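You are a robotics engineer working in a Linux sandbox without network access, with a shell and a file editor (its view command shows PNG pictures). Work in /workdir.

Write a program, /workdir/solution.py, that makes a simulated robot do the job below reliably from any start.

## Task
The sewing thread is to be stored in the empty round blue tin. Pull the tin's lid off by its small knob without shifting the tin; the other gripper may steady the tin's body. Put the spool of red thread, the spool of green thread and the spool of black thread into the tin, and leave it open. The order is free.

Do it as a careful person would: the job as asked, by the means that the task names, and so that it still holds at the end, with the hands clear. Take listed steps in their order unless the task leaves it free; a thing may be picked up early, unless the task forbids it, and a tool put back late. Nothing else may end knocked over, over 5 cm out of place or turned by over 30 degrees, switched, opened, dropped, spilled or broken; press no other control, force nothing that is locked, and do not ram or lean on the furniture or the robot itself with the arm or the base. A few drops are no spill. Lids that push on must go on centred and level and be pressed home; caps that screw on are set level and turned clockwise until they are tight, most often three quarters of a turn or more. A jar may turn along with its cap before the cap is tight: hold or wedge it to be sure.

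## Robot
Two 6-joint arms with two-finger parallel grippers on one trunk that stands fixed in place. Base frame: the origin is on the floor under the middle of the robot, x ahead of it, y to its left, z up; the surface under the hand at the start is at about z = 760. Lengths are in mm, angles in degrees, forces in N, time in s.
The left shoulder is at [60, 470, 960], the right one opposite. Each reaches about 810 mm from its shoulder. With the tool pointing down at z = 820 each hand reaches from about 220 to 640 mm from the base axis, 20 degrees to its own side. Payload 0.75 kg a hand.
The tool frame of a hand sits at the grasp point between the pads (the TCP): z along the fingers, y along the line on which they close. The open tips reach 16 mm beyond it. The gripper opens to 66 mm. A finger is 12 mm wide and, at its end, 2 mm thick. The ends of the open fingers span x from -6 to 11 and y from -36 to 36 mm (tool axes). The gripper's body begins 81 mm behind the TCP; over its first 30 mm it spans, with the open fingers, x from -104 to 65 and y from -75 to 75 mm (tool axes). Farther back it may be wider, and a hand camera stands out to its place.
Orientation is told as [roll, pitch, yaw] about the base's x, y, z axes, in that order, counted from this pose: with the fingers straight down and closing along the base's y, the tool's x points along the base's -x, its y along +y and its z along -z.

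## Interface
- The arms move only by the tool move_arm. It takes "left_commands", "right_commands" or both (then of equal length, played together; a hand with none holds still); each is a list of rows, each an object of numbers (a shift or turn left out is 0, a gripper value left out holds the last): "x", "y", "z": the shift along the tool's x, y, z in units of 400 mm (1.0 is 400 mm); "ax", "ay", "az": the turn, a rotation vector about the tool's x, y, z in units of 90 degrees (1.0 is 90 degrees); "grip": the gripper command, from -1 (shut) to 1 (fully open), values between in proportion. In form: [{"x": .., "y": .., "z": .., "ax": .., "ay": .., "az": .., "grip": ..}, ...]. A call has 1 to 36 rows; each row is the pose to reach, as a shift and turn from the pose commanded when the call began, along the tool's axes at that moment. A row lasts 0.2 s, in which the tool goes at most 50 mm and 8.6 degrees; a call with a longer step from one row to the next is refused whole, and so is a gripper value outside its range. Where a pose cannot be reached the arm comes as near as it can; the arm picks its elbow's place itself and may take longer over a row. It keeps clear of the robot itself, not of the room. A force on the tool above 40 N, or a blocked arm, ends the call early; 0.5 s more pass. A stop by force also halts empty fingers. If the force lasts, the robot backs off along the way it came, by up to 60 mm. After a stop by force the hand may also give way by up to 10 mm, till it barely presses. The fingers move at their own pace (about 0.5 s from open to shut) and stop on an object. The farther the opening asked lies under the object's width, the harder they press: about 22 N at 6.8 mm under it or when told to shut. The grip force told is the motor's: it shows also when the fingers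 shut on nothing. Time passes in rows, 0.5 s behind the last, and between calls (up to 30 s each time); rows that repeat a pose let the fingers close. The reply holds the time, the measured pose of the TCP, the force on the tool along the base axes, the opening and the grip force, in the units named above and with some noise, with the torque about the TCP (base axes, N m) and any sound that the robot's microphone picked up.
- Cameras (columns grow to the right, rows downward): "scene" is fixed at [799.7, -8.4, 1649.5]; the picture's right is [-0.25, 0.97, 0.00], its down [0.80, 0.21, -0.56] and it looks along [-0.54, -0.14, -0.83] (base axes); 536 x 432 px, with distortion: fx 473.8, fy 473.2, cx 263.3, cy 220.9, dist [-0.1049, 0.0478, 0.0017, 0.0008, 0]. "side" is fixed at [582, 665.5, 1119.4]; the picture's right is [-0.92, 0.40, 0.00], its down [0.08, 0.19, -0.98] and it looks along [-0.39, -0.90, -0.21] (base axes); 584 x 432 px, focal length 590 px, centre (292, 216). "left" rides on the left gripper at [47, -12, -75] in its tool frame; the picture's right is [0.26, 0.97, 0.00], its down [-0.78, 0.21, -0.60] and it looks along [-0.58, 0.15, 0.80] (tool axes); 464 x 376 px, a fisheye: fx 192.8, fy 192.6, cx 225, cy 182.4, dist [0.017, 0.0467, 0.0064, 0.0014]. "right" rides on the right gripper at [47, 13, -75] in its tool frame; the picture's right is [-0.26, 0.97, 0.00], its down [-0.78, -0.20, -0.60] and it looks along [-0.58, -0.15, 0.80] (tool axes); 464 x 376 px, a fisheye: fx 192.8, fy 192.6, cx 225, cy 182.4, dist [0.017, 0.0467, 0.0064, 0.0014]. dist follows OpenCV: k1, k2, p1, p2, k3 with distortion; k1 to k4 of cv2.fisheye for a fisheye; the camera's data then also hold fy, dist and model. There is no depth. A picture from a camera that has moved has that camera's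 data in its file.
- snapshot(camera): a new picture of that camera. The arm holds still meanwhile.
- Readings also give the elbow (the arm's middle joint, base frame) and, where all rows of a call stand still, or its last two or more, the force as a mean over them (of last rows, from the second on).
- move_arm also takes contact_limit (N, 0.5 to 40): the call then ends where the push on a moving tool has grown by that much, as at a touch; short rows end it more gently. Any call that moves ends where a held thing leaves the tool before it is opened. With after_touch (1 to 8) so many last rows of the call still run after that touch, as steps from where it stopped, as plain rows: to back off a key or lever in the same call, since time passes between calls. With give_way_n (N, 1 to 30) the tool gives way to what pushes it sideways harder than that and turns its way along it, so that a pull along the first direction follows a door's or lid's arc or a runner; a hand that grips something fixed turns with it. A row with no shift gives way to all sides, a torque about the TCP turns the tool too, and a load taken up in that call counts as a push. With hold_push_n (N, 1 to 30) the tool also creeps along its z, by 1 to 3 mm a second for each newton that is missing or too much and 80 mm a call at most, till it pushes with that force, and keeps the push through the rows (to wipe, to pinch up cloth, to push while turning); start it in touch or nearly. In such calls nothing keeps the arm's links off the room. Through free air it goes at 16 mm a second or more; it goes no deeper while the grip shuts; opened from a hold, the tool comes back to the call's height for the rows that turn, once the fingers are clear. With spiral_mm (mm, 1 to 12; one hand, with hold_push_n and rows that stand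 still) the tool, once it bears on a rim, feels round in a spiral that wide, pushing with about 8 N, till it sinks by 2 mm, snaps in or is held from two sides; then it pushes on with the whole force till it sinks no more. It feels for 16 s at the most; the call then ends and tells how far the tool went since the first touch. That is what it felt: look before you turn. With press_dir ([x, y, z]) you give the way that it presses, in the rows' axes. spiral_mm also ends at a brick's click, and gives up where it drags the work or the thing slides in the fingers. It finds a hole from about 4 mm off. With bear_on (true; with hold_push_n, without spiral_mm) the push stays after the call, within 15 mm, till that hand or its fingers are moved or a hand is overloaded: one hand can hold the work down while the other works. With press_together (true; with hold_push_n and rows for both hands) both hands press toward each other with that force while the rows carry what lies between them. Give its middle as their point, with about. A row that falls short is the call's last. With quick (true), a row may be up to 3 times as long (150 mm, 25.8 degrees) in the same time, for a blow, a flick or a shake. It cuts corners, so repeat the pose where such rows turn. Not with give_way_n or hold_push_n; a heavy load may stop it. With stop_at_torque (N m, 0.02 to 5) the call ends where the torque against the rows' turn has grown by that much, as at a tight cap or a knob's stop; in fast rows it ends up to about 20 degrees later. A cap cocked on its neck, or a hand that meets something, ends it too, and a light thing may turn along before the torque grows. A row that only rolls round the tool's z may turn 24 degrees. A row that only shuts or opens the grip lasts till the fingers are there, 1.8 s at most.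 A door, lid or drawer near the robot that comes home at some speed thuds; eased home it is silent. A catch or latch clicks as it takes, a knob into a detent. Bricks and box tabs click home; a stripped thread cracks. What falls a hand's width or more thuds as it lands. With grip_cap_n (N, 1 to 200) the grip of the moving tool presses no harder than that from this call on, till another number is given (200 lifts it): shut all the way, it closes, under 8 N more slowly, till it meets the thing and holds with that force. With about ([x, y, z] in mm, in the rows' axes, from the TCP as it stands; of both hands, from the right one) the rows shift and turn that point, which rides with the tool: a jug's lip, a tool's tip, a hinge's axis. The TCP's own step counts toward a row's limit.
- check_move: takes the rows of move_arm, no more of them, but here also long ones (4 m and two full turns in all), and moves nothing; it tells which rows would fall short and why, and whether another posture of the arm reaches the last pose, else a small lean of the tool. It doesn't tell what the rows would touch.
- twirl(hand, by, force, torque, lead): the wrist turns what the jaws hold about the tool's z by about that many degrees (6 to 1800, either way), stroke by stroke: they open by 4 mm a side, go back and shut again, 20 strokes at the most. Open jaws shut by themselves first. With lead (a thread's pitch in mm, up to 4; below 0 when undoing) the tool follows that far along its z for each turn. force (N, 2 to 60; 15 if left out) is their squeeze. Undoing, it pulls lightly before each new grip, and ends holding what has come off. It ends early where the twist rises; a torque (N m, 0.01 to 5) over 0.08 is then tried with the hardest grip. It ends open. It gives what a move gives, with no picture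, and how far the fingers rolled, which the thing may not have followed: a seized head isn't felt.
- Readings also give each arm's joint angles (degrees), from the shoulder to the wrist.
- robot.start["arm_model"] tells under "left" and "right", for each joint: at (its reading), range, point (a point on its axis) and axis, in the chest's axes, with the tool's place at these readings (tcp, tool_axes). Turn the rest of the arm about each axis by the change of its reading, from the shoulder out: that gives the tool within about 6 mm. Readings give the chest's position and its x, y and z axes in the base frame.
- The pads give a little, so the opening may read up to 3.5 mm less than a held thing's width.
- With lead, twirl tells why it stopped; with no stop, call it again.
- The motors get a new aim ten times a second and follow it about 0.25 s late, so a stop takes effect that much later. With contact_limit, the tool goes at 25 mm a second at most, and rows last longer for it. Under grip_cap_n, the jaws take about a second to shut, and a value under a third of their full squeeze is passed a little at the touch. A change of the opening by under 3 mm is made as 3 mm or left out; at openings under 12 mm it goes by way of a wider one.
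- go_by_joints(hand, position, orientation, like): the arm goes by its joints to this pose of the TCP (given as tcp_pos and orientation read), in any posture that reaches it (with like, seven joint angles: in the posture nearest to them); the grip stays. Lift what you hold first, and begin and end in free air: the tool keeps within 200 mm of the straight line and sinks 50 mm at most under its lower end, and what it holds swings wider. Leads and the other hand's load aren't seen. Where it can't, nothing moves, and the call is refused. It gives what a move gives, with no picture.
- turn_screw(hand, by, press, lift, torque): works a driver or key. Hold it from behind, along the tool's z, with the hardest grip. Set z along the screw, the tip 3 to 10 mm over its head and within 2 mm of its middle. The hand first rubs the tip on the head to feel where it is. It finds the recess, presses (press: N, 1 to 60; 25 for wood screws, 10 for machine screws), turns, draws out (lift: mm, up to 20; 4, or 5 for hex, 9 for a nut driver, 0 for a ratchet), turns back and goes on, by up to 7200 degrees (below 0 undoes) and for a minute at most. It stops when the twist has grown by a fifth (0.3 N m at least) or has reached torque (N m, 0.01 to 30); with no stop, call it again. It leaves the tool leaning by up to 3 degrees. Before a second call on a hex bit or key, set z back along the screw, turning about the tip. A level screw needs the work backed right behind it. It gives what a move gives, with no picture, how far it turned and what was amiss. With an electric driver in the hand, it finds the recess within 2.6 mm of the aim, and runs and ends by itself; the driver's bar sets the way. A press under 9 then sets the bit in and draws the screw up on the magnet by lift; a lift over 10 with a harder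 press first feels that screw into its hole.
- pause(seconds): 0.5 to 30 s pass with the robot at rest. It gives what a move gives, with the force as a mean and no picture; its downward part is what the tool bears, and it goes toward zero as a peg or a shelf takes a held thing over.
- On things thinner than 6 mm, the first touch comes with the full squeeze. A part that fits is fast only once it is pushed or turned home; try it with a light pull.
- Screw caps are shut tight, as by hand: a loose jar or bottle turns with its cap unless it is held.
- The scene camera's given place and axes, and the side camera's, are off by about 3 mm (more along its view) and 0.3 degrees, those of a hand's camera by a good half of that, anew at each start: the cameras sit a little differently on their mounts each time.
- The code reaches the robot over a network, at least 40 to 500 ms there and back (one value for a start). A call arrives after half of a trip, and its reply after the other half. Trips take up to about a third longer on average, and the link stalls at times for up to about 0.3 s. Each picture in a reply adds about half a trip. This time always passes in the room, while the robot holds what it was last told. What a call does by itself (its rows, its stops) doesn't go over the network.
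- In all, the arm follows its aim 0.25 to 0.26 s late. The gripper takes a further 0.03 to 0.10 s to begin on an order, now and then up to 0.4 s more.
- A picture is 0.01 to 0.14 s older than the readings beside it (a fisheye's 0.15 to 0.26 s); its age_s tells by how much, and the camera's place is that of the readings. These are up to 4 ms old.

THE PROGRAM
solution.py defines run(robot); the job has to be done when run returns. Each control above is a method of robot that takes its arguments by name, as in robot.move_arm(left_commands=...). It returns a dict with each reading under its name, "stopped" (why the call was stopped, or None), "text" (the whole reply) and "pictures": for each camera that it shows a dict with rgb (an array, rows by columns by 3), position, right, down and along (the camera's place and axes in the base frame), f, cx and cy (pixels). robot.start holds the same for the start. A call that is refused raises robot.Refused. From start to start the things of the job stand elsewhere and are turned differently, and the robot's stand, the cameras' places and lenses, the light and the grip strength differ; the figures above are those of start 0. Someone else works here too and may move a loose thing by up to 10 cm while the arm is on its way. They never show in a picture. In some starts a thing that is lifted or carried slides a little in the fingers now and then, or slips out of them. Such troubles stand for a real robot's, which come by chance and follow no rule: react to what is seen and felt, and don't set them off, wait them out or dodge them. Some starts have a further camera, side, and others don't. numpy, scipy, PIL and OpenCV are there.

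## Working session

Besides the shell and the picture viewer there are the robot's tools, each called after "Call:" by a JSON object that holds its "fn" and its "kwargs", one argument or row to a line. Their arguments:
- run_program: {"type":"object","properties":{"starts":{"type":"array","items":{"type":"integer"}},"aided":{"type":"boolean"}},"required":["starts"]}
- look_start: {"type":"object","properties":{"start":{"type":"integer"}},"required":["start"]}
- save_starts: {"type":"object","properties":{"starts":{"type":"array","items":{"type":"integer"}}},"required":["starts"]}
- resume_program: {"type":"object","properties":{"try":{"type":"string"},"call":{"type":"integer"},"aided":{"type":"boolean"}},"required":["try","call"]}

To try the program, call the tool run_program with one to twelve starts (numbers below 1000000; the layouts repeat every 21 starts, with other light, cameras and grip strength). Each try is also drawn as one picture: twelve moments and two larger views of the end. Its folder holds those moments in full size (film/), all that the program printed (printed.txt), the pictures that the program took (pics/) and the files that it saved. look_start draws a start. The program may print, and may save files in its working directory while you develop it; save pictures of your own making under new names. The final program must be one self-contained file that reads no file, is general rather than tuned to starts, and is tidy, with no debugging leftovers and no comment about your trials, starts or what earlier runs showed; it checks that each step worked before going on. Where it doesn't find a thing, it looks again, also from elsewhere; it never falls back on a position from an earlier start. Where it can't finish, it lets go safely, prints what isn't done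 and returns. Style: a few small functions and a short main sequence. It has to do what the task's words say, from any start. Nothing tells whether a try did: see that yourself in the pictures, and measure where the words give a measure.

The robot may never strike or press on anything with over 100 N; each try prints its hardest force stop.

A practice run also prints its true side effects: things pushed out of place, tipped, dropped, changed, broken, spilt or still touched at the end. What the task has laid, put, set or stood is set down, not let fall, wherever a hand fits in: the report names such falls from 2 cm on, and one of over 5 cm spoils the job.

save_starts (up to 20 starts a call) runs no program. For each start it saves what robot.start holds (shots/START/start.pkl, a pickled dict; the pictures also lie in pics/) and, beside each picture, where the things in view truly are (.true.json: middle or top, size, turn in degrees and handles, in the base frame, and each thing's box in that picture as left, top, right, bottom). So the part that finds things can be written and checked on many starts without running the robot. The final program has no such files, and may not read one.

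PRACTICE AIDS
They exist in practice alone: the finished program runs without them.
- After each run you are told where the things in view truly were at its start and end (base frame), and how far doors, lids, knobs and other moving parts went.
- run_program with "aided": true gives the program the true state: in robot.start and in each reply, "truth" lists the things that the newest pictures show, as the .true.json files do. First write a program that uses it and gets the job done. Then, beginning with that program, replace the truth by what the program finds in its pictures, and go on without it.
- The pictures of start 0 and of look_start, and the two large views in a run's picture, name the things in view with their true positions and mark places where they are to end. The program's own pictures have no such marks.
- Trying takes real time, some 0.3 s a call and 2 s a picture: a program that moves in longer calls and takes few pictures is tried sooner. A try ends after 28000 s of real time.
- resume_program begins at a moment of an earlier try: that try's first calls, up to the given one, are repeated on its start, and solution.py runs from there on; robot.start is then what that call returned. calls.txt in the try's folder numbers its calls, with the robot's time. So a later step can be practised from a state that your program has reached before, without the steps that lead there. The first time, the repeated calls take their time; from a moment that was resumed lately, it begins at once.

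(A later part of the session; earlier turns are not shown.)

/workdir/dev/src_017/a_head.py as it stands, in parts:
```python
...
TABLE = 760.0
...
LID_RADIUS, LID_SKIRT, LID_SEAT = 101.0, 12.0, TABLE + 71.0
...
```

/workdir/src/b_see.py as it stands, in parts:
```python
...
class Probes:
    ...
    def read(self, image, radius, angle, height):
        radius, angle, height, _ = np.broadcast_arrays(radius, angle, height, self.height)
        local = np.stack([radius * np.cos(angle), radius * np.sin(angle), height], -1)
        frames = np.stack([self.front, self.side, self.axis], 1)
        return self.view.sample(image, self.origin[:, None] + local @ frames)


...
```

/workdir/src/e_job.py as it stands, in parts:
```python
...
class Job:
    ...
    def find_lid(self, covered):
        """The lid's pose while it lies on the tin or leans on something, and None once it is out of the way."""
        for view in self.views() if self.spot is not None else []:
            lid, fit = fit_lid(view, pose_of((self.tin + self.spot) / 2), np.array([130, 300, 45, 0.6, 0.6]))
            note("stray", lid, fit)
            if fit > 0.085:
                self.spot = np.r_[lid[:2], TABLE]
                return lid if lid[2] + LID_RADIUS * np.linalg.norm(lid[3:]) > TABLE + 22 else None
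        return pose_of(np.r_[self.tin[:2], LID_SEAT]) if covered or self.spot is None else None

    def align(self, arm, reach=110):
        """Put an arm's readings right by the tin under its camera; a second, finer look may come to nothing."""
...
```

```bash
cd /workdir; cat src/a_head.py src/b_see.py
```

```text
"""Open the blue tin by its knob, lay the lid aside and stand the three thread spools in the tin."""
import itertools
from collections import namedtuple
from operator import itemgetter

import cv2
import numpy as np
from scipy import ndimage, optimize
from scipy.spatial.transform import Rotation

# Lengths are in mm. A pose of a round thing is (x, y, z, lean x, lean y): a point on its axis,
# and the way that axis leans from the vertical, in radians.
TABLE = 760.0
TIN_RADIUS, TIN_HEIGHT, TIN_FLOOR = 98.0, 85.0, 3.5
LID_RADIUS, LID_SKIRT, LID_SEAT = 101.0, 12.0, TABLE + 71.0
KNOB_RADIUS, KNOB_HEIGHT = 10.0, 29.5
FLANGE_RADIUS, THREAD_RADIUS = 14.0, 12.2
SPOOL_HALF, FLANGE_FOOT, THREAD_HALF = 21.5, 17.5, 14.5
COLOURS = ("red", "green", "black")

UP = np.array([0.0, 0.0, 1.0])
AHEAD = np.array([450.0, 0.0, TABLE + TIN_HEIGHT])  # the middle of the arms' reach, where the search for the tin begins
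TOOL_DOWN = np.diag([-1.0, 1.0, -1.0])
OPEN, TIP, CRUISE = 66.0, 16.0, TABLE + 165.0
SLACK = np.array([0.15, 0.85, 0, 0.5, 0.15, 0.15, 0.15])  # degrees that a joint's command turns back before the joint does
SLACK_PER_MM = np.array([0, 0.0025, 0, 0, 0, 0, 0])  # the shoulder's friction grows with the reach
LEANS = range(0, 49, 3)  # degrees that the fingers may lean from straight down
ROOM = 18.0  # clearance round a hand that counts as plenty
NUDGE = np.array([40, 40, 40, 0.4, 0.4])

Transfer = namedtuple("Transfer", "room arm axes place")
first = itemgetter(0)


class Trouble(Exception):
    """A step did not work out."""


def unit(v):
    return v / (np.linalg.norm(v, axis=-1, keepdims=True) + 1e-9)


def apart(a, b):
    """Level distance between points."""
    return np.linalg.norm(np.asarray(a)[..., :2] - np.asarray(b)[..., :2], axis=-1)


def axis_of(pose):
    angle = np.linalg.norm(pose[..., 3:], axis=-1, keepdims=True)
    return np.concatenate([unit(pose[..., 3:]) * np.sin(angle), np.cos(angle)], axis=-1)


def pose_of(point, axis=UP):
    return np.r_[point, unit(axis[:2]) * np.arccos(np.clip(axis[2], -1, 1))]


def along(pose, distance):
    """The pose shifted along its own axis."""
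    return np.concatenate([pose[..., :3] + distance * axis_of(pose), pose[..., 3:]], axis=-1)


def tilt_of(pose):
    """The turn that takes the vertical to the pose's axis."""
    return Rotation.from_rotvec([-pose[4], pose[3], 0]).as_matrix()


# ---------------------------------------------------------------- seeing

class View:
    """A picture with its camera model."""

    def __init__(self, picture):
        self.position = np.array(picture["position"], float)
        self.axes = np.array([picture["right"], picture["down"], picture["along"]], float)
        self.focal = np.array([picture["f"], picture.get("fy", picture["f"])])
        self.centre = np.array([picture["cx"], picture["cy"]])
        self.dist = np.array(picture.get("dist", np.zeros(5)), float)
        self.fisheye = picture.get("model") == "fisheye"
        rgb = cv2.GaussianBlur(picture["rgb"].astype(np.float32), (0, 0), 0.6)
        light = rgb.min(axis=2)
        white = np.median(rgb[light >= np.percentile(light, 88)], axis=0)
        self.rgb = rgb / white
        self.light = self.rgb.min(axis=2)
        self.blue = np.log((self.rgb[..., 2] + 0.08) / (self.rgb[..., 0] + 0.08))
        self.not_blue = np.maximum(self.light, np.clip(0.8 - self.blue, 0, 0.8) * (self.rgb.max(axis=2) > 0.03))

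    def pixel(self, points):
        q = (points - self.position) @ self.axes.T
        if self.fisheye:
            r = np.hypot(q[..., 0], q[..., 1]) + 1e-9
            angle = np.arctan2(r, q[..., 2])
            bent = angle * np.polyval(np.r_[self.dist[3::-1], 1], angle ** 2)
            return q[..., :2] * (bent / r)[..., None] * self.focal + self.centre
        k1, k2, p1, p2, k3 = self.dist
        x, y = np.moveaxis(q[..., :2] / np.maximum(q[..., 2:], 1), -1, 0)
        r2 = x * x + y * y
        gain = np.polyval([k3, k2, k1, 1], np.minimum(r2, 1))
        return np.stack([x * gain + 2 * p1 * x * y + p2 * (r2 + 2 * x * x),
                         y * gain + 2 * p2 * x * y + p1 * (r2 + 2 * y * y)], -1) * self.focal + self.centre

    def sample(self, image, points):
        """The image's values where these points show; zero outside the picture."""
        uv = self.pixel(points).astype(np.float32)
        return np.concatenate([cv2.remap(image, uv[i:i + 30000], None, cv2.INTER_LINEAR) for i in range(0, len(uv), 30000)])


class Probes:
    """Many guesses at a round thing's pose, with points given round its axis (angle 0 faces the camera)."""

    def __init__(self, view, poses, drop=0.0):
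        axis = axis_of(poses)
        self.view, self.origin = view, poses[:, :3] - drop * axis
        sight = view.position - self.origin
        height = (sight * axis).sum(1, keepdims=True)
        across = sight - height * axis
        self.axis, self.front = axis * np.where(height < 0, -1, 1), unit(across)
        self.side = np.cross(self.axis, self.front)
        self.height, self.offset = np.abs(height), np.linalg.norm(across, axis=1, keepdims=True) + 1e-6
        self.pixel_size = np.linalg.norm(sight, axis=1, keepdims=True) / view.focal[0]

    def read(self, image, radius, angle, height):
        radius, angle, height, _ = np.broadcast_arrays(radius, angle, height, self.height)
        local = np.stack([radius * np.cos(angle), radius * np.sin(angle), height], -1)
        frames = np.stack([self.front, self.side, self.axis], 1)
        return self.view.sample(image, self.origin[:, None] + local @ frames)


def ring(count):
    return np.linspace(-np.pi, np.pi, count, endpoint=False)


def contrast(bright, dark):
    return (bright - dark) / (bright + dark + 0.3)


def search(score, centre, spread, seeds=None, coarse=1.0, rounds=24):
    """Maximise score(guesses, coarseness) within centre +- spread, by differential evolution."""
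    random = np.random.default_rng(0)
    guesses = centre + spread * random.uniform(-1, 1, (3000, len(centre))) if seeds is None else seeds
    for coarseness in coarse * np.linspace(1, 0, rounds) ** 3:
        values = score(guesses, coarseness)
        best = guesses[np.argsort(-values)[:24]]
        a, b, c = best[random.integers(len(best), size=(3, 200))]
        bred = a + 0.7 * (b - c) + 0.1 * coarseness * np.minimum(spread, NUDGE[:len(centre)]) * random.normal(size=a.shape)
        guesses = np.vstack([best, np.clip(bred, centre - spread, centre + spread)])
    return best[0], values.max()


def box(level, vertical=0.0, lean=0.0):
    return np.array([level, level, vertical, lean, lean], float)


def drum_edge(probes, image, radius, height, coarseness):
    """How well a drum's outline stands out, dark against bright."""
    angle, step = ring(72), 1.2 * probes.pixel_size + 14 * coarseness
    level = np.where(probes.offset * np.cos(angle) > radius, 0, height)
    outside, inside = (probes.read(image, radius + s, angle, level) for s in (step, -step))
    return np.clip(contrast(outside, inside), 0, 0.45 - 0.25 * coarseness).mean(1)


def blue_share(probes, radius, angle, height):
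    return np.clip((probes.read(probes.view.blue, radius, angle, height) - 0.05) / 0.15, 0, 1).mean(1)


def tin_outline(view, poses, coarseness):
    return drum_edge(Probes(view, poses, drop=TIN_HEIGHT), view.light, TIN_RADIUS, TIN_HEIGHT, coarseness)


def tin_wall(view, poses, heights):
    """How much of the tin's near wall shows blue at these heights."""
    angles = np.radians([-50, -25, 0, 25, 50] * len(heights))
    return blue_share(Probes(view, poses, drop=TIN_HEIGHT), TIN_RADIUS, angles, np.repeat(heights, 5))


def fit_tin(view, near, reach):
    """The pose of the tin (middle of its rim) as seen from afar, how well it fits, and how much of it the lid covers."""
    def score(poses, coarseness):
        return tin_outline(view, poses, 0.1 + 0.9 * coarseness) * tin_wall(view, poses, [20, 60])
    pose, fit = search(score, pose_of(near), box(reach))
    return pose, fit, blue_share(Probes(view, pose[None]), np.resize([30, 60, 85], 72), ring(72), 0)[0]


def fit_rim(view, near, spread):
    """The open tin's pose as seen from just above, fitted finely to the edge of its rim, and how well it fits."""
    rough, fit = search(lambda *guess: tin_outline(view, *guess), near, spread)
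    spokes = np.c_[np.cos(ring(120)), np.sin(ring(120)), np.zeros(120)]
    points = rough[:3] + spokes[:, None] * (TIN_RADIUS + np.arange(-6, 6, 0.25))[:, None]
    light = view.sample(view.light, points)
    slope = ndimage.gaussian_filter1d(light, 2, axis=1, order=1)
    rays = (points[np.arange(120), slope.argmax(1)] - view.position)[(slope.max(1) > 0.02) & (light.min(1) > 0.08)]

    def misfit(pose):
        middle, axis = pose[:3] - view.position, axis_of(pose)
        radii = np.linalg.norm(rays * (middle @ axis / (rays @ axis))[:, None] - middle, axis=1)
        return np.r_[np.arctan((radii - TIN_RADIUS + 1) / 0.7), (pose - rough) / [30, 30, 30, 0.025, 0.025]]
    return optimize.least_squares(misfit, rough, x_scale=NUDGE).x, fit


def lid_outline(view, poses, coarseness):
    probes = Probes(view, poses)
    top = blue_share(probes, np.resize([45, 85], 24), ring(24), LID_SKIRT)
    return drum_edge(probes, view.not_blue, LID_RADIUS, LID_SKIRT, coarseness) * np.minimum(top / 0.5, 1)


def fit_knob(view, near, reach):
    """The pose of the knob's head, at the height and lean of near, and how well it fits."""
    def score(poses, coarseness):
        probes = Probes(view, poses)
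        step = 1.3 * probes.pixel_size + coarseness
        dome = -np.cos(ring(36)) * probes.offset ** 2 / (probes.offset ** 2 + probes.height ** 2)
        inside, outside, around = (probes.read(view.rgb, KNOB_RADIUS + s, ring(36), dome * (2.5 + 0.6 * s))
                                   for s in (-step, step, step + 2.5))
        edge = np.linalg.norm(contrast(outside, inside), axis=2)
        return (np.minimum(edge, 0.25) - np.minimum(np.linalg.norm(contrast(around, outside), axis=2), 0.1)).mean(1)
    return search(score, near, box(reach), rounds=12)


def fit_lid(view, near, spread):
    """The lid's pose (middle of its lower edge), from its outline and its knob, and how well both fit."""
    rough, _ = search(lambda *guess: lid_outline(view, *guess), near, spread)
    knob, knob_fit = fit_knob(view, along(rough, KNOB_HEIGHT), 22)

    def poses(guesses):
        return along(np.c_[knob[:3] + guesses[:, :1] * unit(knob[:3] - view.position), guesses[:, 1:]], -KNOB_HEIGHT)
    best, fit = search(lambda guesses, coarseness: lid_outline(view, poses(guesses), coarseness),
                       np.r_[0, rough[3:]], np.array([25, 0.2, 0.2]), coarse=0.3)
    return poses(best[None])[0], min(fit, knob_fit)


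def thread_map(view, colour):
    """How much each pixel looks like thread of this colour, from 0 to 1."""
    red, green, blue = np.moveaxis(view.rgb / (view.rgb.sum(axis=2, keepdims=True) + 0.3), -1, 0)
    redness, greenness = red - np.maximum(green, blue), green - np.maximum(red, blue)
    tint = {"red": (redness - 0.04) / 0.06, "green": (greenness - 0.015) / 0.025,
            "black": np.minimum.reduce([(0.08 - redness) / 0.04, (0.035 - greenness) / 0.02, (0.11 - blue + red) / 0.04])}
    return np.clip(np.minimum(tint[colour], (0.7 - view.light) / 0.15), 0, 1)


def thread_top(probes, angle):
    """The height up to which the thread shows under the near flange."""
    overhang = np.sqrt(FLANGE_RADIUS ** 2 - (THREAD_RADIUS * np.sin(angle)) ** 2) - THREAD_RADIUS * np.cos(angle)
    hidden = overhang * np.maximum(probes.height - FLANGE_FOOT, 0) / np.maximum(probes.offset - FLANGE_RADIUS, 1)
    return np.clip(FLANGE_FOOT - hidden, -THREAD_HALF, THREAD_HALF)


def spool_patches(probes, thread, angles, shares):
    """How well a band of thread lies between two white flanges."""
    angle, share = (np.ravel(grid) for grid in np.meshgrid(np.radians(angles), shares))
    height = share * (thread_top(probes, angle) + THREAD_HALF) - THREAD_HALF
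    band = probes.read(probes.view.light, THREAD_RADIUS, angle, height).mean(1)
    face = probes.read(probes.view.light, 9, ring(2 * len(angles)), SPOOL_HALF).min(1)
    return probes.read(thread, THREAD_RADIUS, angle, height).mean(1) * np.clip(contrast(face, band) / 0.15, 0, 1)


def spool_edges(probes, coarseness):
    """How well the edges of a spool's thread, hole and near flange stand out."""
    step = 0.9 * probes.pixel_size + 2 * coarseness
    sine = probes.offset / np.hypot(probes.offset, probes.height)
    cosine = np.sqrt(1 - sine ** 2)

    def edge(radius, angle, height, outward, upward, image=probes.view.light):
        return contrast(*(probes.read(image, np.maximum(radius + s * outward, 0), angle, height + s * upward)
                          for s in (step, -step)))
    arc = np.radians(np.linspace(-54, 54, 9))
    graze = np.arccos(np.minimum(THREAD_RADIUS / probes.offset, 1)) * np.repeat([-1, 1], 4)
    rungs = np.tile([0.1, 0.3, 0.5, 0.7], 2) * (thread_top(probes, graze) + THREAD_HALF) - THREAD_HALF
    foot = edge(THREAD_RADIUS, arc, -THREAD_HALF, cosine, -sine)
    collar = edge(FLANGE_RADIUS, arc, FLANGE_FOOT, -cosine, sine)
    flanks = edge(THREAD_RADIUS, graze, rungs, 1, 0)
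    hole = edge(3.4, ring(10), SPOOL_HALF, 1, 0)
    brim = np.linalg.norm(edge(FLANGE_RADIUS, np.radians(np.linspace(90, 270, 11)), SPOOL_HALF, 1, 0, probes.view.rgb), axis=2)
    parts = [np.clip(part, -0.1, cap).mean(1) for part, cap in ((foot, 0.4), (collar, 0.4), (flanks, 0.4), (hole, 0.25), (brim, 0.12))]
    return np.sum(parts, axis=0) / 2 + np.min(parts[:3], axis=0)


def rest_height(poses):
    """How high a spool's middle lies over its lowest point."""
    upright = np.abs(axis_of(poses)[..., 2])
    return SPOOL_HALF * upright + FLANGE_RADIUS * np.sqrt(1 - upright ** 2)


def fit_spool(view, colour, centre, spread, seeds=None, floor=None):
    """A spool's pose (its middle) and how well it fits; with floor, it stands or lies at about that height."""
    thread = thread_map(view, colour)

    def score(poses, coarseness):
        probes = Probes(view, poses)
        value = spool_edges(probes, coarseness) * spool_patches(probes, thread, [-45, 0, 45], [0.25, 0.5, 0.75])
        if floor is None:
            return value
        lean = np.linalg.norm(poses[:, 3:], axis=1)
        height = np.where(lean < np.pi / 4, SPOOL_HALF, FLANGE_RADIUS)
        return value / (1 + ((poses[:, 2] - floor - height) / 30) ** 2 + np.sin(2 * lean) ** 2)
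    return search(score, centre, spread, seeds, rounds=30)


def find_spool(view, colour, near, reach, floor=TABLE):
    """Search the table round near for a spool, standing or lying."""
    steps = np.arange(-reach, reach + 1, 3.0)
    spots = np.stack(np.meshgrid(steps + near[0], steps + near[1], floor + 18), -1).reshape(-1, 3)
    thread = thread_map(view, colour)
    beside_white = cv2.dilate(view.light, np.ones((31, 31))) > 0.45
    likely = view.sample(cv2.dilate(thread, np.ones((25, 25))) * beside_white, spots[:, None])[:, 0] > 0.5
    spots = spots[likely & (apart(spots, near) < reach)]
    stances = [[3.5, 0, 0]] + [[-4, np.pi / 2 * np.cos(a), np.pi / 2 * np.sin(a)] for a in ring(16)[:8]]
    seeds = [np.r_[near[:2], floor + SPOOL_HALF, 0, 0][None]]
    for stance in stances if len(spots) else []:
        poses = np.pad(spots, ((0, 0), (0, 2))) + np.r_[0, 0, stance]
        seeds.append(poses[np.argsort(-spool_patches(Probes(view, poses), thread, [-40, 40], [0.3, 0.7]))[:800]])
    return fit_spool(view, colour, np.r_[near[:2], floor + 18, 0, 0], box(reach, 14, 1.7), np.vstack(seeds), floor)


def on_floor(view, spool, tin):
    """The pose of a spool seen from afar, put on the table, and outside the tin if it isn't seen through the opening."""
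    sight = spool[:3] - view.position
    middle, at_rim = (spool[:3] + sight * (height - spool[2]) / sight[2] for height in (TABLE + rest_height(spool), tin[2]))
    if abs(apart(middle, tin) - TIN_RADIUS + 4) < 18 and apart(at_rim, tin) > TIN_RADIUS:
        middle[:2] = tin[:2] + (TIN_RADIUS + FLANGE_RADIUS) * unit(middle[:2] - tin[:2])
    return np.r_[middle, spool[3:]]


def finger_outline(gap):
    """Points along the edges of the fingers' ends (tool frame), and points just beyond them."""
    points, beyond = [], []
    for side in (1, -1):
        edges = (([5.2, 2.3, TIP], [3.9, 7.6, -18], [1, 0, 0.2]),
                 ([-5.2, 0.25, TIP], [10.4, 0, 0], [0, -1, 0]),
                 ([-5.2, 0.25, TIP], [-7.5, 2.2, -24], [-0.5, -1, 0]))
        for start, run, outward in edges:
            edge = (np.add(start, [0, gap / 2, 0]) + np.outer(np.linspace(0.12, 0.88, 8), run)) * [1, side, 1]
            points.append(edge)
            beyond.append(edge + np.multiply(outward, [1, side, 1]))
    return np.array(points), np.array(beyond)


def fit_mount(view, gap):
    """Where a hand's camera sits as against the fingers, from a view given in the tool's frame."""
    points, beyond = finger_outline(gap)
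    uv = view.pixel(points)
    lengthwise = unit(uv[:, -1:] - uv[:, :1])
    outward = view.pixel(beyond) - uv
    outward = unit(outward - lengthwise * (outward * lengthwise).sum(-1, keepdims=True)).reshape(-1, 2)
    bright = view.rgb.max(axis=2)

    def edges(shifts, coarseness):
        uv, step = view.pixel(points.reshape(-1, 3) - shifts[:, None]), (1.2 + 2 * coarseness) * outward
        outside, inside = (cv2.remap(bright, (uv + s).astype(np.float32), None, cv2.INTER_LINEAR) for s in (step, -step))
        return (outside - inside).reshape(len(shifts), len(points), -1).mean(2)
    shift, _ = search(lambda *guess: edges(*guess).mean(1), np.array([-3.0, 0, 0]), np.array([7.0, 6, 8]), rounds=16)
    return view.position + shift, edges(shift[None], 0).min()


def table_map(view):
    """Where the picture shows bare, pale table; soft shadows don't count."""
    shade = cv2.GaussianBlur(np.log(view.rgb + 0.1), (0, 0), 1.0)
    rough = cv2.morphologyEx(shade, cv2.MORPH_GRADIENT, np.ones((3, 3))).max(axis=2)
    return ((view.light > 0.35) & (np.abs(view.blue) < 0.2) & (rough < 0.1)).astype(np.float32)
```

```bash
cd /workdir; cat src/c_arm.py src/d_plan.py; cat dev/build.sh dev/build_inject.sh dev/inject.py dev/logwrap.py
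```

```text
# ---------------------------------------------------------------- moving

def tool_axes(heading, lean):
    """The tool's axes with the fingers leaning from straight down toward heading, closing level."""
    return Rotation.from_euler("ZY", [heading, -lean], degrees=True).as_matrix() @ TOOL_DOWN


def turned(vector):
    return Rotation.from_rotvec(vector, degrees=True).as_matrix()


def turn_of(matrix):
    return Rotation.from_matrix(matrix).as_rotvec(degrees=True)


class Arm:
    """One arm. Its poses are the readings put right (shift and skew) by a mark that its camera has seen."""

    def __init__(self, robot, name):
        self.robot, self.name, self.side = robot, name, 1 if name == "left" else -1
        self.reading, self.model = robot.start, robot.start["arm_model"][name]
        self.shift, self.skew, self.mark, self.slack = np.zeros(3), np.eye(3), np.zeros(3), np.zeros(7)
        links = np.vstack([np.array(self.model["point"])[[1, 3, 5]], self.model["tcp"]])
        self.shoulder = links[0] + robot.start["chest position"]
        self.upper_arm, self.forearm, self.tool_length = np.linalg.norm(np.diff(links, axis=0), axis=1)
        self.reach = 0.97 * (self.upper_arm + self.forearm)
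        self.holding, self.picture = False, robot.start["pictures"][name]
        view = View(self.picture)
        self.camera_axes, self.camera_fit = view.axes @ self.axes, 0.1
        self.camera_given = self.camera = (view.position - self.position) @ self.axes
        self.find_camera()

    @property
    def position(self):
        return self.reading[self.name + "_tcp_pos"] + self.shift

    @property
    def axes(self):
        return self.skew @ Rotation.from_euler("xyz", self.reading[self.name + "_orientation"], degrees=True).as_matrix() @ TOOL_DOWN

    @property
    def gap(self):
        return self.reading[self.name + "_finger_gap"]

    def heading_to(self, point):
        return np.degrees(np.arctan2(point[1] - self.shoulder[1], point[0] - self.shoulder[0]))

    def wrist(self, position, axes):
        """Where the wrist is, from the shoulder, with the tool in this pose."""
        return position - self.shift - self.tool_length * axes[:, 2] @ self.skew - self.shoulder

    def reaches(self, position, axes):
        """Whether these TCP positions leave both the elbow and the wrist well bent."""
        wrist = self.wrist(position, axes)
        span, ahead = np.linalg.norm(wrist, axis=-1), unit(wrist * [1, 1, 0])
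        cosine = (span ** 2 + self.forearm ** 2 - self.upper_arm ** 2) / (2 * span * self.forearm)
        dip = np.arccos(np.minimum(cosine, 1)) - np.arcsin(wrist[..., 2] / span)
        bend = -np.sin(dip) * (ahead @ axes[:, 2]) - np.cos(dip) * axes[2, 2]
        return (span < self.reach - 3) & (bend > 0.3)

    def upright_for(self, position, heading=None):
        """The tool's axes with the least lean that reaches there."""
        choices = [tool_axes(self.heading_to(position) if heading is None else heading, lean) for lean in LEANS]
        return next((axes for axes in choices if self.reaches(position, axes)), choices[-1])

    def within_reach(self, position, axes):
        wrist = self.wrist(position, axes)
        beyond = np.hypot(*wrist[:2]) - np.sqrt(self.reach ** 2 - wrist[2] ** 2)
        return position - max(beyond, 0) * unit(wrist * [1, 1, 0])

    def forward(self, joints):
        """The TCP, the tool's axes and their Jacobian at these joint angles."""
        turn, offset, points, axes = np.eye(3), np.zeros(3), [], []
        for point, axis, angle in zip(self.model["point"], self.model["axis"], joints - self.model["at"]):
            points.append(turn @ point + offset)
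            axes.append(turn @ axis)
            turn = turn @ turned(np.multiply(axis, angle))
            offset = points[-1] - turn @ point
        tcp = turn @ self.model["tcp"] + offset
        return tcp, turn @ np.transpose(self.model["tool_axes"]), np.c_[np.radians(np.cross(axes, tcp - points)), axes].T

    def inverse(self, joints, position, axes):
        for _ in range(5):
            tcp, tool, jacobian = self.forward(joints)
            joints = joints + np.clip(np.linalg.pinv(jacobian, 1e-3) @ np.r_[position - tcp, turn_of(axes @ tool.T)], -15, 15)
        return joints

    def send(self, rows):
        self.reading = self.robot.move_arm(**{self.name + "_commands": rows})
        if self.reading["stopped"]:
            self.slack = np.zeros(7)
        if self.holding and (self.gap < 10 or "left the" in str(self.reading["stopped"])):
            self.holding = False
            raise Trouble(f"the {self.name} hand lost its load")

    def move(self, position, axes):
        """One straight move, in which each joint that turns round is also led across its slack."""
        joints = np.array(self.reading[self.name + "_joint angles"])
        start, start_axes, _ = self.forward(joints)
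        aim, aim_axes, _ = self.forward(joints + self.slack)
        shift, turn = position - self.position, turn_of(axes @ self.axes.T) @ self.skew
        count, rows = int(max(np.linalg.norm(shift) / 28, np.linalg.norm(turn) / 5.5, 2)) + 1, []
        for share in np.arange(1, min(count, 36) + 1) / count:
            before, joints = joints, self.inverse(joints, start + share * shift, turned(share * turn) @ start_axes)
            band = SLACK + SLACK_PER_MM * apart(self.position + share * shift, self.shoulder)
            self.slack = np.clip(self.slack + np.sign(np.round(joints - before, 2)) * band / 3, -band, 0)
            tcp, tool, _ = self.forward(joints + self.slack)
            row = np.r_[(tcp - aim) @ aim_axes / 400, turn_of(aim_axes.T @ tool) / 90]
            rows.append(dict(zip(("x", "y", "z", "ax", "ay", "az"), row.tolist())))
        self.send(rows)

    def go(self, position, axes, within=6.0, stride=1000.0):
        """Go there, or as near as the arm reaches, rising or sinking by at most stride in one move."""
        stalls = 0
        for _ in range(int(abs(position[2] - self.position[2]) / stride) + 7):
            if np.linalg.norm(self.within_reach(position, axes) - self.position) < within \
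                    and np.linalg.norm(turn_of(axes @ self.axes.T)) < 2:
                return
            height = np.clip(position[2], self.position[2] - stride, self.position[2] + stride)
            goal = self.within_reach(np.r_[position[:2], height], axes)
            way = np.linalg.norm(goal - self.position)
            self.move(goal, axes)
            stalls += bool(self.reading["stopped"]) / 2 + (np.linalg.norm(goal - self.position) > max(0.8 * way, 8))
            if stalls >= 2:
                raise Trouble(f"the {self.name} arm is blocked")

    def rise(self, height, stride=1000.0):
        if self.position[2] < height - 8:
            self.go(np.r_[self.position[:2], height], self.axes, stride=stride)

    def travel(self, position, axes=None):
        """Go there over everything on the table."""
        axes = self.upright_for(position) if axes is None else axes
        self.rise(CRUISE)
        self.go(np.r_[position[:2], max(position[2], CRUISE)], axes, within=12)
        self.go(position, axes, within=12)

    def park(self):
        self.travel(self.shoulder + [320, 0, 70])

    def grip(self, gap):
        self.holding = False
        self.send([{"grip": 2 * gap / OPEN - 1}] * 2)
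        self.holding = gap == 0 and self.gap > 12

    def pull(self, height):
        """Lift the load in small steps, steering gently so that it isn't dragged sideways."""
        start, axes = self.position, self.axes
        for _ in range(height):
            if self.position[2] < start[2] + height:
                self.move(np.r_[(start[:2] + self.position[:2]) / 2, self.position[2] + 4], axes)

    def sink(self, position, axes, doubt):
        """Lower the load until it bears, and ease off; tells whether that was within doubt of the position."""
        lag, height = 0.0, self.position[2] - position[2]
        while height > -doubt and lag < (0.6 * doubt if height < doubt + 3 else 15):
            step = np.clip(height - doubt, 2.5, 10)
            goal = self.position - step * UP
            steer = height > doubt + 8
            self.move(*((self.within_reach(np.r_[position[:2], goal[2]], axes), axes) if steer else (goal, self.axes)))
            lag, height = max(lag + self.position[2] - goal[2] - 0.2 * step, 0), self.position[2] - position[2]
        self.move(self.position + lag * UP, self.axes)
        note("sunk", self.position - position, lag)
        return height < doubt + 10

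    def let_go(self, gap=OPEN):
        """Open the fingers this far and draw them straight up, clear of everything."""
        self.grip(gap)
        self.rise(TABLE + TIN_HEIGHT + 35, stride=15)
        self.rise(CRUISE)
        self.grip(OPEN)

    def look(self):
        self.picture = self.robot.snapshot(camera=self.name)["pictures"][self.name]
        if self.camera_fit < 0.3 and self.gap > OPEN - 2:
            self.find_camera()
        return self.view()

    def view(self):
        view = View(self.picture)
        axes = view.axes.T @ self.camera_axes
        position = view.position - axes @ self.camera_given + self.shift
        view.position, view.axes = position + self.skew @ axes @ self.camera, view.axes @ self.skew.T
        return view

    def find_camera(self):
        """Place the hand's camera by the open fingers that it sees, where they show better than before."""
        view = View(self.picture)
        view.position, view.axes = self.camera_given, self.camera_axes
        camera, fit = fit_mount(view, self.gap)
        if fit > self.camera_fit:
            self.camera, self.camera_fit = camera, fit

    def level(self, seen):
        """Put the skew right, so that what was seen in this pose stands level; gives where it then is."""
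        turn = tilt_of(seen).T
        self.skew = turn @ self.skew
        return self.position + turn @ (seen[:3] - self.position)


# ---------------------------------------------------------------- planning

def hand_points(arm, gap):
    """Points on the outside of the fingers, their rail and the cameras (tool frame)."""
    back = np.arange(0, 73, 8.0)
    width, outer = np.minimum(5.2 + 0.31 * back + 4 * (back > 54), 30), gap / 2 + np.minimum(2 + 0.42 * back, 27)
    fingers = [np.c_[a * width, b * y, TIP - back] for a in (-1, 1) for b in (-1, 1) for y in (outer, gap / 2 + 0.09 * back)]
    rail = [[x, y, -75] for x in (-20, 20) for y in np.linspace(-77, 77, 9)]
    cameras = [[x, y - 12.5 * arm.side, z] for x, z in ((42, -84), (54, -76), (62, -86), (-112, -100)) for y in (-14, 14)]
    return np.vstack(fingers + [rail, cameras])


def gap_to(beside, above):
    """The least room between a hand's points and an upright body; height is held better, so it counts double."""
    return np.where((beside > 0) & (above > 0), np.hypot(beside, 2 * above), np.maximum(beside, 2 * above)).min(-1)


def spool_gap(points, spool):
    return gap_to(apart(points, spool) - footprint(spool), points[..., 2] - spool[2] - rest_height(spool))


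def footprint(spool):
    return FLANGE_RADIUS if stands(spool) else np.hypot(FLANGE_RADIUS, SPOOL_HALF)


def stands(spool):
    return abs(axis_of(spool)[2]) > 0.7


def release_gap(held):
    endwise = abs(axis_of(held)[1])
    return min(2 * (SPOOL_HALF * endwise + FLANGE_RADIUS * np.sqrt(1 - endwise ** 2)) + 12, OPEN)


def knob_grasp(knob, upright):
    """The TCP for a knob in this pose, with the tool's axes as they would be on a level lid."""
    return knob[:3] - (TIP - 8) * tilt_of(knob) @ upright[:, 2]


def grasp_position(spool, axes):
    return spool[:3] + 14 * stands(spool) * UP - (TIP - 7.5) * axes[:, 2]


def best_grasp(arm, lean, spool, drums, others):
    """The way to take a spool with most room round the fingers: (room, axes)."""
    ahead = arm.heading_to(spool)
    if stands(spool):
        turns = np.arange(-90, 91, 10)
    else:
        turns = (np.degrees(np.arctan2(spool[4], spool[3])) - ahead) % 90 + np.array([-90, 0])
    choices = [(-np.inf, None)]
    for turn in turns:
        axes = tool_axes(ahead + turn, lean)
        position = grasp_position(spool, axes)
        if arm.reaches(position + [[0, 0, 0], [0, 0, 60]], axes).all():
            points = position + hand_points(arm, OPEN) @ axes.T
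            rooms = [gap_to(apart(points, drum) - LID_RADIUS, points[:, 2] - drum[2]) for drum in drums]
            rooms += [spool_gap(points, other) for other in others]
            choices.append((min(rooms + [ROOM + 4]) - 0.03 * abs(turn), axes))
    return max(choices, key=first)


def best_place(arm, leans, held, tin, stored):
    """The place in the tin with most room, for a spool held in this pose of the tool's frame: (room, its pose, axes)."""
    spots = np.stack(np.meshgrid(*[np.arange(-66, 67, 5.5)] * 2, TIN_FLOOR - TIN_HEIGHT), -1).reshape(-1, 3)
    spots = tin + spots[apart(spots, [0, 0]) < 67]
    hand = hand_points(arm, release_gap(held)) - held[:3]
    choices = [(-np.inf, None, None)]
    for lean, turn in itertools.product(leans, range(-60, 61, 15)):
        axes = tool_axes(arm.heading_to(tin) + turn, lean)
        spool = pose_of(np.zeros(3), axes @ axis_of(held))
        askew = abs((np.degrees(np.linalg.norm(spool[3:])) + 45) % 90 - 45)
        middles = spots + rest_height(spool) * UP
        middles = middles[arm.reaches(middles - axes @ held[:3], axes)]
        if len(middles):
            points = middles[:, None] + hand @ axes.T
            rooms = [gap_to(TIN_RADIUS - 1.5 - apart(points, tin), points[..., 2] - tin[2])]
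            for other in stored:
                rooms += [spool_gap(points, other), apart(middles, other) - footprint(spool) - footprint(other)]
            room = np.minimum(np.min(rooms, axis=0), ROOM) + 0.04 * (apart(middles, tin) - 67)
            choices.append((room.max() - 0.01 * abs(turn) - 0.06 * askew ** 2, np.r_[middles[room.argmax()], spool[3:]], axes))
    return max(choices, key=first)


def in_hand(spool, position, axes):
    """A spool's pose in the tool's frame."""
    return pose_of((spool[:3] - position) @ axes, axis_of(spool) @ axes)


def best_transfer(arms, spool, tin, drums, others, stored):
    """The arm, grasp and place that leave most room both at the spool and in the tin."""
    best = Transfer(-np.inf, None, None, None)
    for lean, arm in itertools.product(LEANS, arms):
        cost = 0.06 * lean + max(lean - 36, 0)
        grasp_room, axes = best_grasp(arm, lean, spool, drums, others)
        if grasp_room - cost > best.room:
            room, place, _ = best_place(arm, [lean], in_hand(spool, grasp_position(spool, axes), axes), tin, stored)
            best = max(best, Transfer(min(room, grasp_room) - cost, arm, axes, place), key=first)
    return best


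def share_out(arms, loose, stored, tin, drums):
    """A transfer for each loose spool, such that they leave room for each other in the tin."""
    plans = {}
    for colour in list(loose) * 3:
        others = [spool for other, spool in loose.items() if other != colour]
        taken = [plan.place for other, plan in plans.items() if other != colour and plan.arm]
        plans[colour] = best_transfer(arms, loose[colour], tin, drums, others, stored + taken)
    return plans


def free_spot(view, arm, tin, spools):
    """A place for the lid on the arm's side of the tin: (room round it, the middle of its lower edge)."""
    steps = np.arange(-200, 201, 4.0), arm.side * np.arange(0, 700, 4.0)
    spots = np.stack(np.meshgrid(tin[0] + steps[0], tin[1] + steps[1], TABLE), -1)[:, :, 0]
    bare = np.pad(view.sample(table_map(view), spots) > 0.5, 1)
    room = 4 * ndimage.distance_transform_edt(bare)[1:-1, 1:-1] - LID_RADIUS
    elbow_room = np.min([apart(spots, tin) - TIN_RADIUS] + [apart(spots, spool) for spool in spools], axis=0) - LID_RADIUS
    room = np.minimum(room, elbow_room - 30)
    best = np.argmax(np.minimum(room, 25) + 0.1 * np.minimum(elbow_room, 110) - 0.01 * apart(spots, tin))
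    return room.flat[best], spots.reshape(-1, 3)[best]


cd /workdir && cat src/*.py dev/logwrap.py > solution.py && python3 -c "import ast;ast.parse(open('solution.py').read())" && wc -l solution.py
cd /workdir && cat src/*.py dev/logwrap.py dev/inject.py > solution.py && python3 -c "import ast;ast.parse(open('solution.py').read())" && wc -l solution.py


_run2 = run
def run(robot):
    """Practice only: lets go of the load at a chosen moment, to try the recovery."""
    rnd = np.random.default_rng(int(abs(robot.start["left_tcp_pos"][1]) * 10 + robot.start["right_tcp_pos"][0] * 1000))
    plan = {"lid": [("side", 80), ("side", 170), ("side", 25), ("side", 60), ("side", 110), ("side", 200)][rnd.integers(6)],
            "spool": [("up", 40), ("up", 100), ("side", 30), ("side", 70), ("side", 110)][rnd.integers(5)]}
    skip = {"lid": 0, "spool": int(rnd.integers(3))}
    _print("inject", plan, skip)
    state = {"kind": None}
    class Faulty:
        def __getattr__(self, name): return getattr(robot, name)
        def move_arm(self, **kw):
            key = list(kw)[0]; hand = key.split("_")[0]; rows = kw[key]
            if "grip" in rows[0]:
                rep = robot.move_arm(**kw); gap = rep[hand + "_finger_gap"]; state["kind"] = None
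                if rows[0]["grip"] == -1 and gap > 12:
                    kind = "lid" if gap < 22.5 else "spool"; skip[kind] -= 1
                    if skip[kind] == -1: state.update(kind=kind, at=np.array(rep[hand + "_tcp_pos"]))
                state["rep"] = rep
                return rep
            if state["kind"]:
                how, far = plan[state["kind"]]; last = state["rep"]
                R = Rotation.from_euler("xyz", last[hand + "_orientation"], degrees=True).as_matrix() @ TOOL_DOWN
                for i, row in enumerate(rows):
                    d = last[hand + "_tcp_pos"] + R @ [400 * row[k] for k in "xyz"] - state["at"]
                    if (d[2] > far and last[hand + "_tcp_pos"][2] - state["at"][2] > far / 3) if how == "up" else np.hypot(*d[:2]) > far:
                        robot.move_arm(**{key: rows[:i + 1]}); robot.move_arm(**{key: [{"grip": 0.4}] * 3})
                        rep = robot.move_arm(**{key: [{"grip": -1}] * 3}); print("INJECTED", state["kind"], d.round(), rep[hand + "_finger_gap"]); state["kind"] = None
                        return rep
            state["rep"] = robot.move_arm(**kw)
            return state["rep"]
    _run2(Faulty())


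NOTES = []
def note(*items):
    fmt = lambda x: np.array2string(x, precision=1, suppress_small=True) if isinstance(x, np.ndarray) else f"{x:.2f}" if isinstance(x, (float, np.floating)) else str(x)
    NOTES.append(f"{len(globals().get('LOG', [0])) - 1:4d} " + " ".join(map(fmt, items)))

_print = print
def print(*items):
    note("PRINT", *items); _print(*items)

_run = run
def run(robot):
    import pickle, time, traceback
    log = [('start', {}, robot.start)]
    class Spy:
        def __getattr__(self, name):
            item = getattr(robot, name)
            if not callable(item) or isinstance(item, type): return item
            def call(**kw):
                rep = item(**kw); log.append((name, kw, rep))
                if rep.get('stopped'): print('stopped:', str(rep['stopped'])[:150])
                return rep
            return call
    globals()['LOG'] = log
    try: _run(Spy())
    finally:
        pickle.dump(log, open('log.pkl', 'wb'))
        open('notes.txt', 'w').write("\n".join(NOTES) + "\n")
```

```bash
cd /workdir; python3 - <<'E'
p='src/e_job.py'
s=open(p).read()
old="""            if fit > 0.085:
                self.spot = np.r_[lid[:2], TABLE]
                return lid if lid[2] + LID_RADIUS * np.linalg.norm(lid[3:]) > TABLE + 22 else None
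"""
new="""            if fit > 0.085:
                if lid[2] + LID_RADIUS * np.linalg.norm(lid[3:]) > TABLE + 22:
                    return lid
                self.spot = np.r_[lid[:2], TABLE]
                return None
"""
assert old in s
open(p,'w').write(s.replace(old,new))
E
sh dev/build_inject.sh
```

```text
1018 solution.py
```

Call:
{"fn": "run_program", "kwargs": {
  "starts": [29,71,23,44,50,12],
  "aided": true
}}

```text
start 29: the program ran to its end; ended at 556 s after 389 calls; force stops 0; side effects: none; picture: runs/018_start29/film.png
truly, at the start (base frame, mm): trimmings tin middle [550.0, 0.0, 802.0], turned 90.0 degrees; thread spool middle [519.0, 210.0, 781.0], turned 9.0 degrees; thread spool middle [470.0, -192.0, 781.0], turned -5.0 degrees; thread spool middle [516.0, -138.0, 781.0], turned 138.0 degrees; lid middle [550.0, 0.0, 848.0], turned 90.0 degrees
truly, at the end (base frame, mm): trimmings tin middle [550.0, 2.0, 802.0], turned 90.0 degrees; thread spool middle [536.0, 7.0, 785.0], turned 0.0 degrees; thread spool middle [566.0, 39.0, 778.0], turned -44.0 degrees; thread spool middle [597.0, -16.0, 785.0], turned 80.0 degrees; lid middle [542.0, 421.0, 777.0], turned 89.0 degrees; outlet switch middle [450.0, 712.0, 765.0], turned to 12.0 degrees (shut -12.0, open 12.0); glue gun plug middle [530.0, 712.0, 774.0], turned 90.0 degrees; bead bowl middle [750.0, -400.0, 783.0], turned 90.0 degrees
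truly, parts that move: outlet switch turns from -12 (shut) to 12 (open) degrees: 12 at the start, 12 to 12 on the way, 12 at the end
inject {'lid': ('side', 25), 'spool': ('up', 40)} {'lid': 0, 'spool': 0}
INJECTED lid [-1. 28. 55.] 0.0
Trouble: the left hand lost its load
Trouble: the knob was missed
INJECTED spool [ 0. -1. 55.] 0.0
Trouble: the right hand lost its load
Trouble: the red spool is not where it was
The three spools are in the open tin.

start 71: the program ran to its end; ended at 469 s after 334 calls; force stops 0; side effects: green thread on the floor; green thread was dropped, not set down; thread spool was let fall 11 cm into its place; picture: runs/018_start71/film.png
truly, at the start (base frame, mm): trimmings tin middle [550.0, 0.0, 802.0], turned 90.0 degrees; thread spool middle [519.0, 210.0, 781.0], turned 9.0 degrees; thread spool middle [470.0, -192.0, 781.0], turned -5.0 degrees; thread spool middle [516.0, -138.0, 781.0], turned 138.0 degrees; lid middle [550.0, 0.0, 848.0], turned 90.0 degrees
truly, at the end (base frame, mm): trimmings tin middle [549.0, 0.0, 802.0], turned 90.0 degrees; thread spool middle [533.0, 8.0, 785.0], turned -21.0 degrees; thread spool middle [472.0, -120.0, 14.0], turned 93.0 degrees; thread spool middle [600.0, -15.0, 785.0], turned 92.0 degrees; lid middle [547.0, 470.0, 777.0], turned 94.0 degrees; outlet switch middle [450.0, 712.0, 765.0], turned to 12.0 degrees (shut -12.0, open 12.0); glue gun plug middle [530.0, 712.0, 774.0], turned 90.0 degrees; bead bowl middle [750.0, -400.0, 783.0], turned 90.0 degrees
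truly, parts that move: outlet switch turns from -12 (shut) to 12 (open) degrees: 12 at the start, 12 to 12 on the way, 12 at the end
inject {'lid': ('side', 200), 'spool': ('side', 30)} {'lid': 0, 'spool': 0}
INJECTED lid [ -4. 224.  51.] 0.0
Trouble: the left hand lost its load
INJECTED spool [ 16.  49. 107.] 0.0
Trouble: the right hand lost its load
Not done: store the green spool

start 23: the program ran to its end; ended at 530 s after 368 calls; force stops 0; side effects: none; picture: runs/018_start23/film.png
truly, at the start (base frame, mm): trimmings tin middle [500.0, 50.0, 802.0], turned 90.0 degrees; thread spool middle [432.0, 191.0, 781.0], turned 53.0 degrees; thread spool middle [364.0, -143.0, 781.0], turned -67.0 degrees; thread spool middle [459.0, -193.0, 781.0], turned -138.0 degrees; lid middle [500.0, 50.0, 848.0], turned 90.0 degrees
truly, at the end (base frame, mm): trimmings tin middle [509.0, 35.0, 802.0], turned 89.0 degrees; thread spool middle [486.0, 69.0, 785.0], turned 40.0 degrees; thread spool middle [558.0, 0.0, 785.0], turned -46.0 degrees; thread spool middle [496.0, 18.0, 785.0], turned 29.0 degrees; lid middle [492.0, 437.0, 777.0], turned 85.0 degrees; outlet switch middle [400.0, 762.0, 765.0], turned to 12.0 degrees (shut -12.0, open 12.0); glue gun plug middle [480.0, 762.0, 774.0], turned 90.0 degrees; ornament stand middle [722.0, -530.0, 864.0], turned 90.0 degrees; bead bowl middle [700.0, -350.0, 783.0], turned 90.0 degrees
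truly, parts that move: outlet switch turns from -12 (shut) to 12 (open) degrees: 12 at the start, 12 to 12 on the way, 12 at the end
inject {'lid': ('side', 60), 'spool': ('side', 30)} {'lid': 0, 'spool': 2}
INJECTED lid [-5. 85. 47.] 0.0
Trouble: the left hand lost its load
Trouble: the knob was missed
INJECTED spool [  4.  50. 111.] 0.0
Trouble: the right hand lost its load
The three spools are in the open tin.

start 44: the program ran to its end; ended at 508 s after 368 calls; force stops 0; side effects: none; picture: runs/018_start44/film.png
truly, at the start (base frame, mm): trimmings tin middle [500.0, 50.0, 802.0], turned 90.0 degrees; thread spool middle [432.0, 191.0, 781.0], turned 53.0 degrees; thread spool middle [364.0, -143.0, 781.0], turned -67.0 degrees; thread spool middle [459.0, -193.0, 781.0], turned -138.0 degrees; lid middle [500.0, 50.0, 848.0], turned 90.0 degrees
truly, at the end (base frame, mm): trimmings tin middle [500.0, 49.0, 802.0], turned 90.0 degrees; thread spool middle [553.0, 52.0, 785.0], turned 101.0 degrees; thread spool middle [506.0, -12.0, 785.0], turned -80.0 degrees; thread spool middle [505.0, 73.0, 778.0], turned -28.0 degrees; lid middle [490.0, 470.0, 777.0], turned 87.0 degrees; outlet switch middle [400.0, 762.0, 765.0], turned to 12.0 degrees (shut -12.0, open 12.0); glue gun plug middle [480.0, 762.0, 774.0], turned 90.0 degrees; bead bowl middle [700.0, -350.0, 783.0], turned 90.0 degrees; ornament stand middle [722.0, -530.0, 864.0], turned 90.0 degrees
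truly, parts that move: outlet switch turns from -12 (shut) to 12 (open) degrees: 12 at the start, 12 to 12 on the way, 12 at the end
inject {'lid': ('side', 80), 'spool': ('up', 100)} {'lid': 0, 'spool': 2}
INJECTED lid [-9. 86. 52.] 0.0
Trouble: the left hand lost its load
Trouble: the red spool is not where it was
INJECTED spool [ -0.   1. 123.] 0.0
Trouble: the right hand lost its load
The three spools are in the open tin.

start 50: the program ran to its end; ended at 601 s after 386 calls; force stops 0; side effects: black thread was dropped, not set down; thread spool was let fall 12 cm into its place; picture: runs/018_start50/film.png
truly, at the start (base frame, mm): trimmings tin middle [550.0, 0.0, 802.0], turned 90.0 degrees; thread spool middle [519.0, 210.0, 781.0], turned 9.0 degrees; thread spool middle [470.0, -192.0, 781.0], turned -5.0 degrees; thread spool middle [516.0, -138.0, 781.0], turned 138.0 degrees; lid middle [550.0, 0.0, 848.0], turned 90.0 degrees
truly, at the end (base frame, mm): trimmings tin middle [568.0, 13.0, 802.0], turned 98.0 degrees; thread spool middle [612.0, 23.0, 785.0], turned 41.0 degrees; thread spool middle [565.0, -13.0, 785.0], turned -164.0 degrees; thread spool middle [506.0, 15.0, 778.0], turned 43.0 degrees; lid middle [576.0, -371.0, 777.0], turned 89.0 degrees; outlet switch middle [450.0, 712.0, 765.0], turned to 12.0 degrees (shut -12.0, open 12.0); glue gun plug middle [530.0, 712.0, 774.0], turned 90.0 degrees; bead bowl middle [750.0, -400.0, 783.0], turned 90.0 degrees
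truly, parts that move: outlet switch turns from -12 (shut) to 12 (open) degrees: 12 at the start, 12 to 12 on the way, 12 at the end
inject {'lid': ('side', 80), 'spool': ('side', 110)} {'lid': 0, 'spool': 2}
INJECTED lid [  -4. -106.   53.] 0.0
Trouble: the right hand lost its load
Trouble: the knob was missed
Trouble: the knob was missed
Trouble: the knob was missed
INJECTED spool [ 11. 128.  97.] 0.0
Trouble: the right hand lost its load
The three spools are in the open tin.

start 12: the program ran to its end; ended at 432 s after 325 calls; force stops 0; side effects: none; picture: runs/018_start12/film.png
truly, at the start (base frame, mm): trimmings tin middle [450.0, -100.0, 802.0], turned 90.0 degrees; thread spool middle [304.0, 151.0, 781.0], turned 106.0 degrees; thread spool middle [463.0, -291.0, 781.0], turned -144.0 degrees; thread spool middle [428.0, -231.0, 781.0], turned -135.0 degrees; lid middle [450.0, -100.0, 848.0], turned 90.0 degrees; pipe cleaner middle [703.0, -222.0, 763.0]; bead bowl middle [650.0, -500.0, 783.0], turned 90.0 degrees; pipe cleaner middle [732.0, -223.0, 763.0]
truly, at the end (base frame, mm): trimmings tin middle [450.0, -101.0, 802.0], turned 90.0 degrees; thread spool middle [451.0, -128.0, 778.0], turned -92.0 degrees; thread spool middle [436.0, -67.0, 785.0], turned -170.0 degrees; thread spool middle [499.0, -54.0, 785.0], turned -165.0 degrees; lid middle [413.0, -480.0, 777.0], turned 80.0 degrees; glue gun plug middle [430.0, 612.0, 774.0], turned 90.0 degrees; outlet switch middle [350.0, 612.0, 765.0], turned to 12.0 degrees (shut -12.0, open 12.0); bead bowl middle [650.0, -500.0, 783.0], turned 90.0 degrees; lid middle [765.0, -470.0, 844.0], turned 90.0 degrees; ornament stand middle [672.0, -680.0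, 864.0], turned 90.0 degrees; bead jar middle [765.0, -470.0, 804.0], turned 90.0 degrees
truly, parts that move: outlet switch turns from -12 (shut) to 12 (open) degrees: 12 at the start, 12 to 12 on the way, 12 at the end
inject {'lid': ('side', 110), 'spool': ('side', 110)} {'lid': 0, 'spool': 0}
INJECTED lid [  -8. -131.   48.] 0.0
Trouble: the right hand lost its load
Trouble: the green spool is not where it was
INJECTED spool [ 91. -96. 117.] 0.0
Trouble: the right hand lost its load
The three spools are in the open tin.
```

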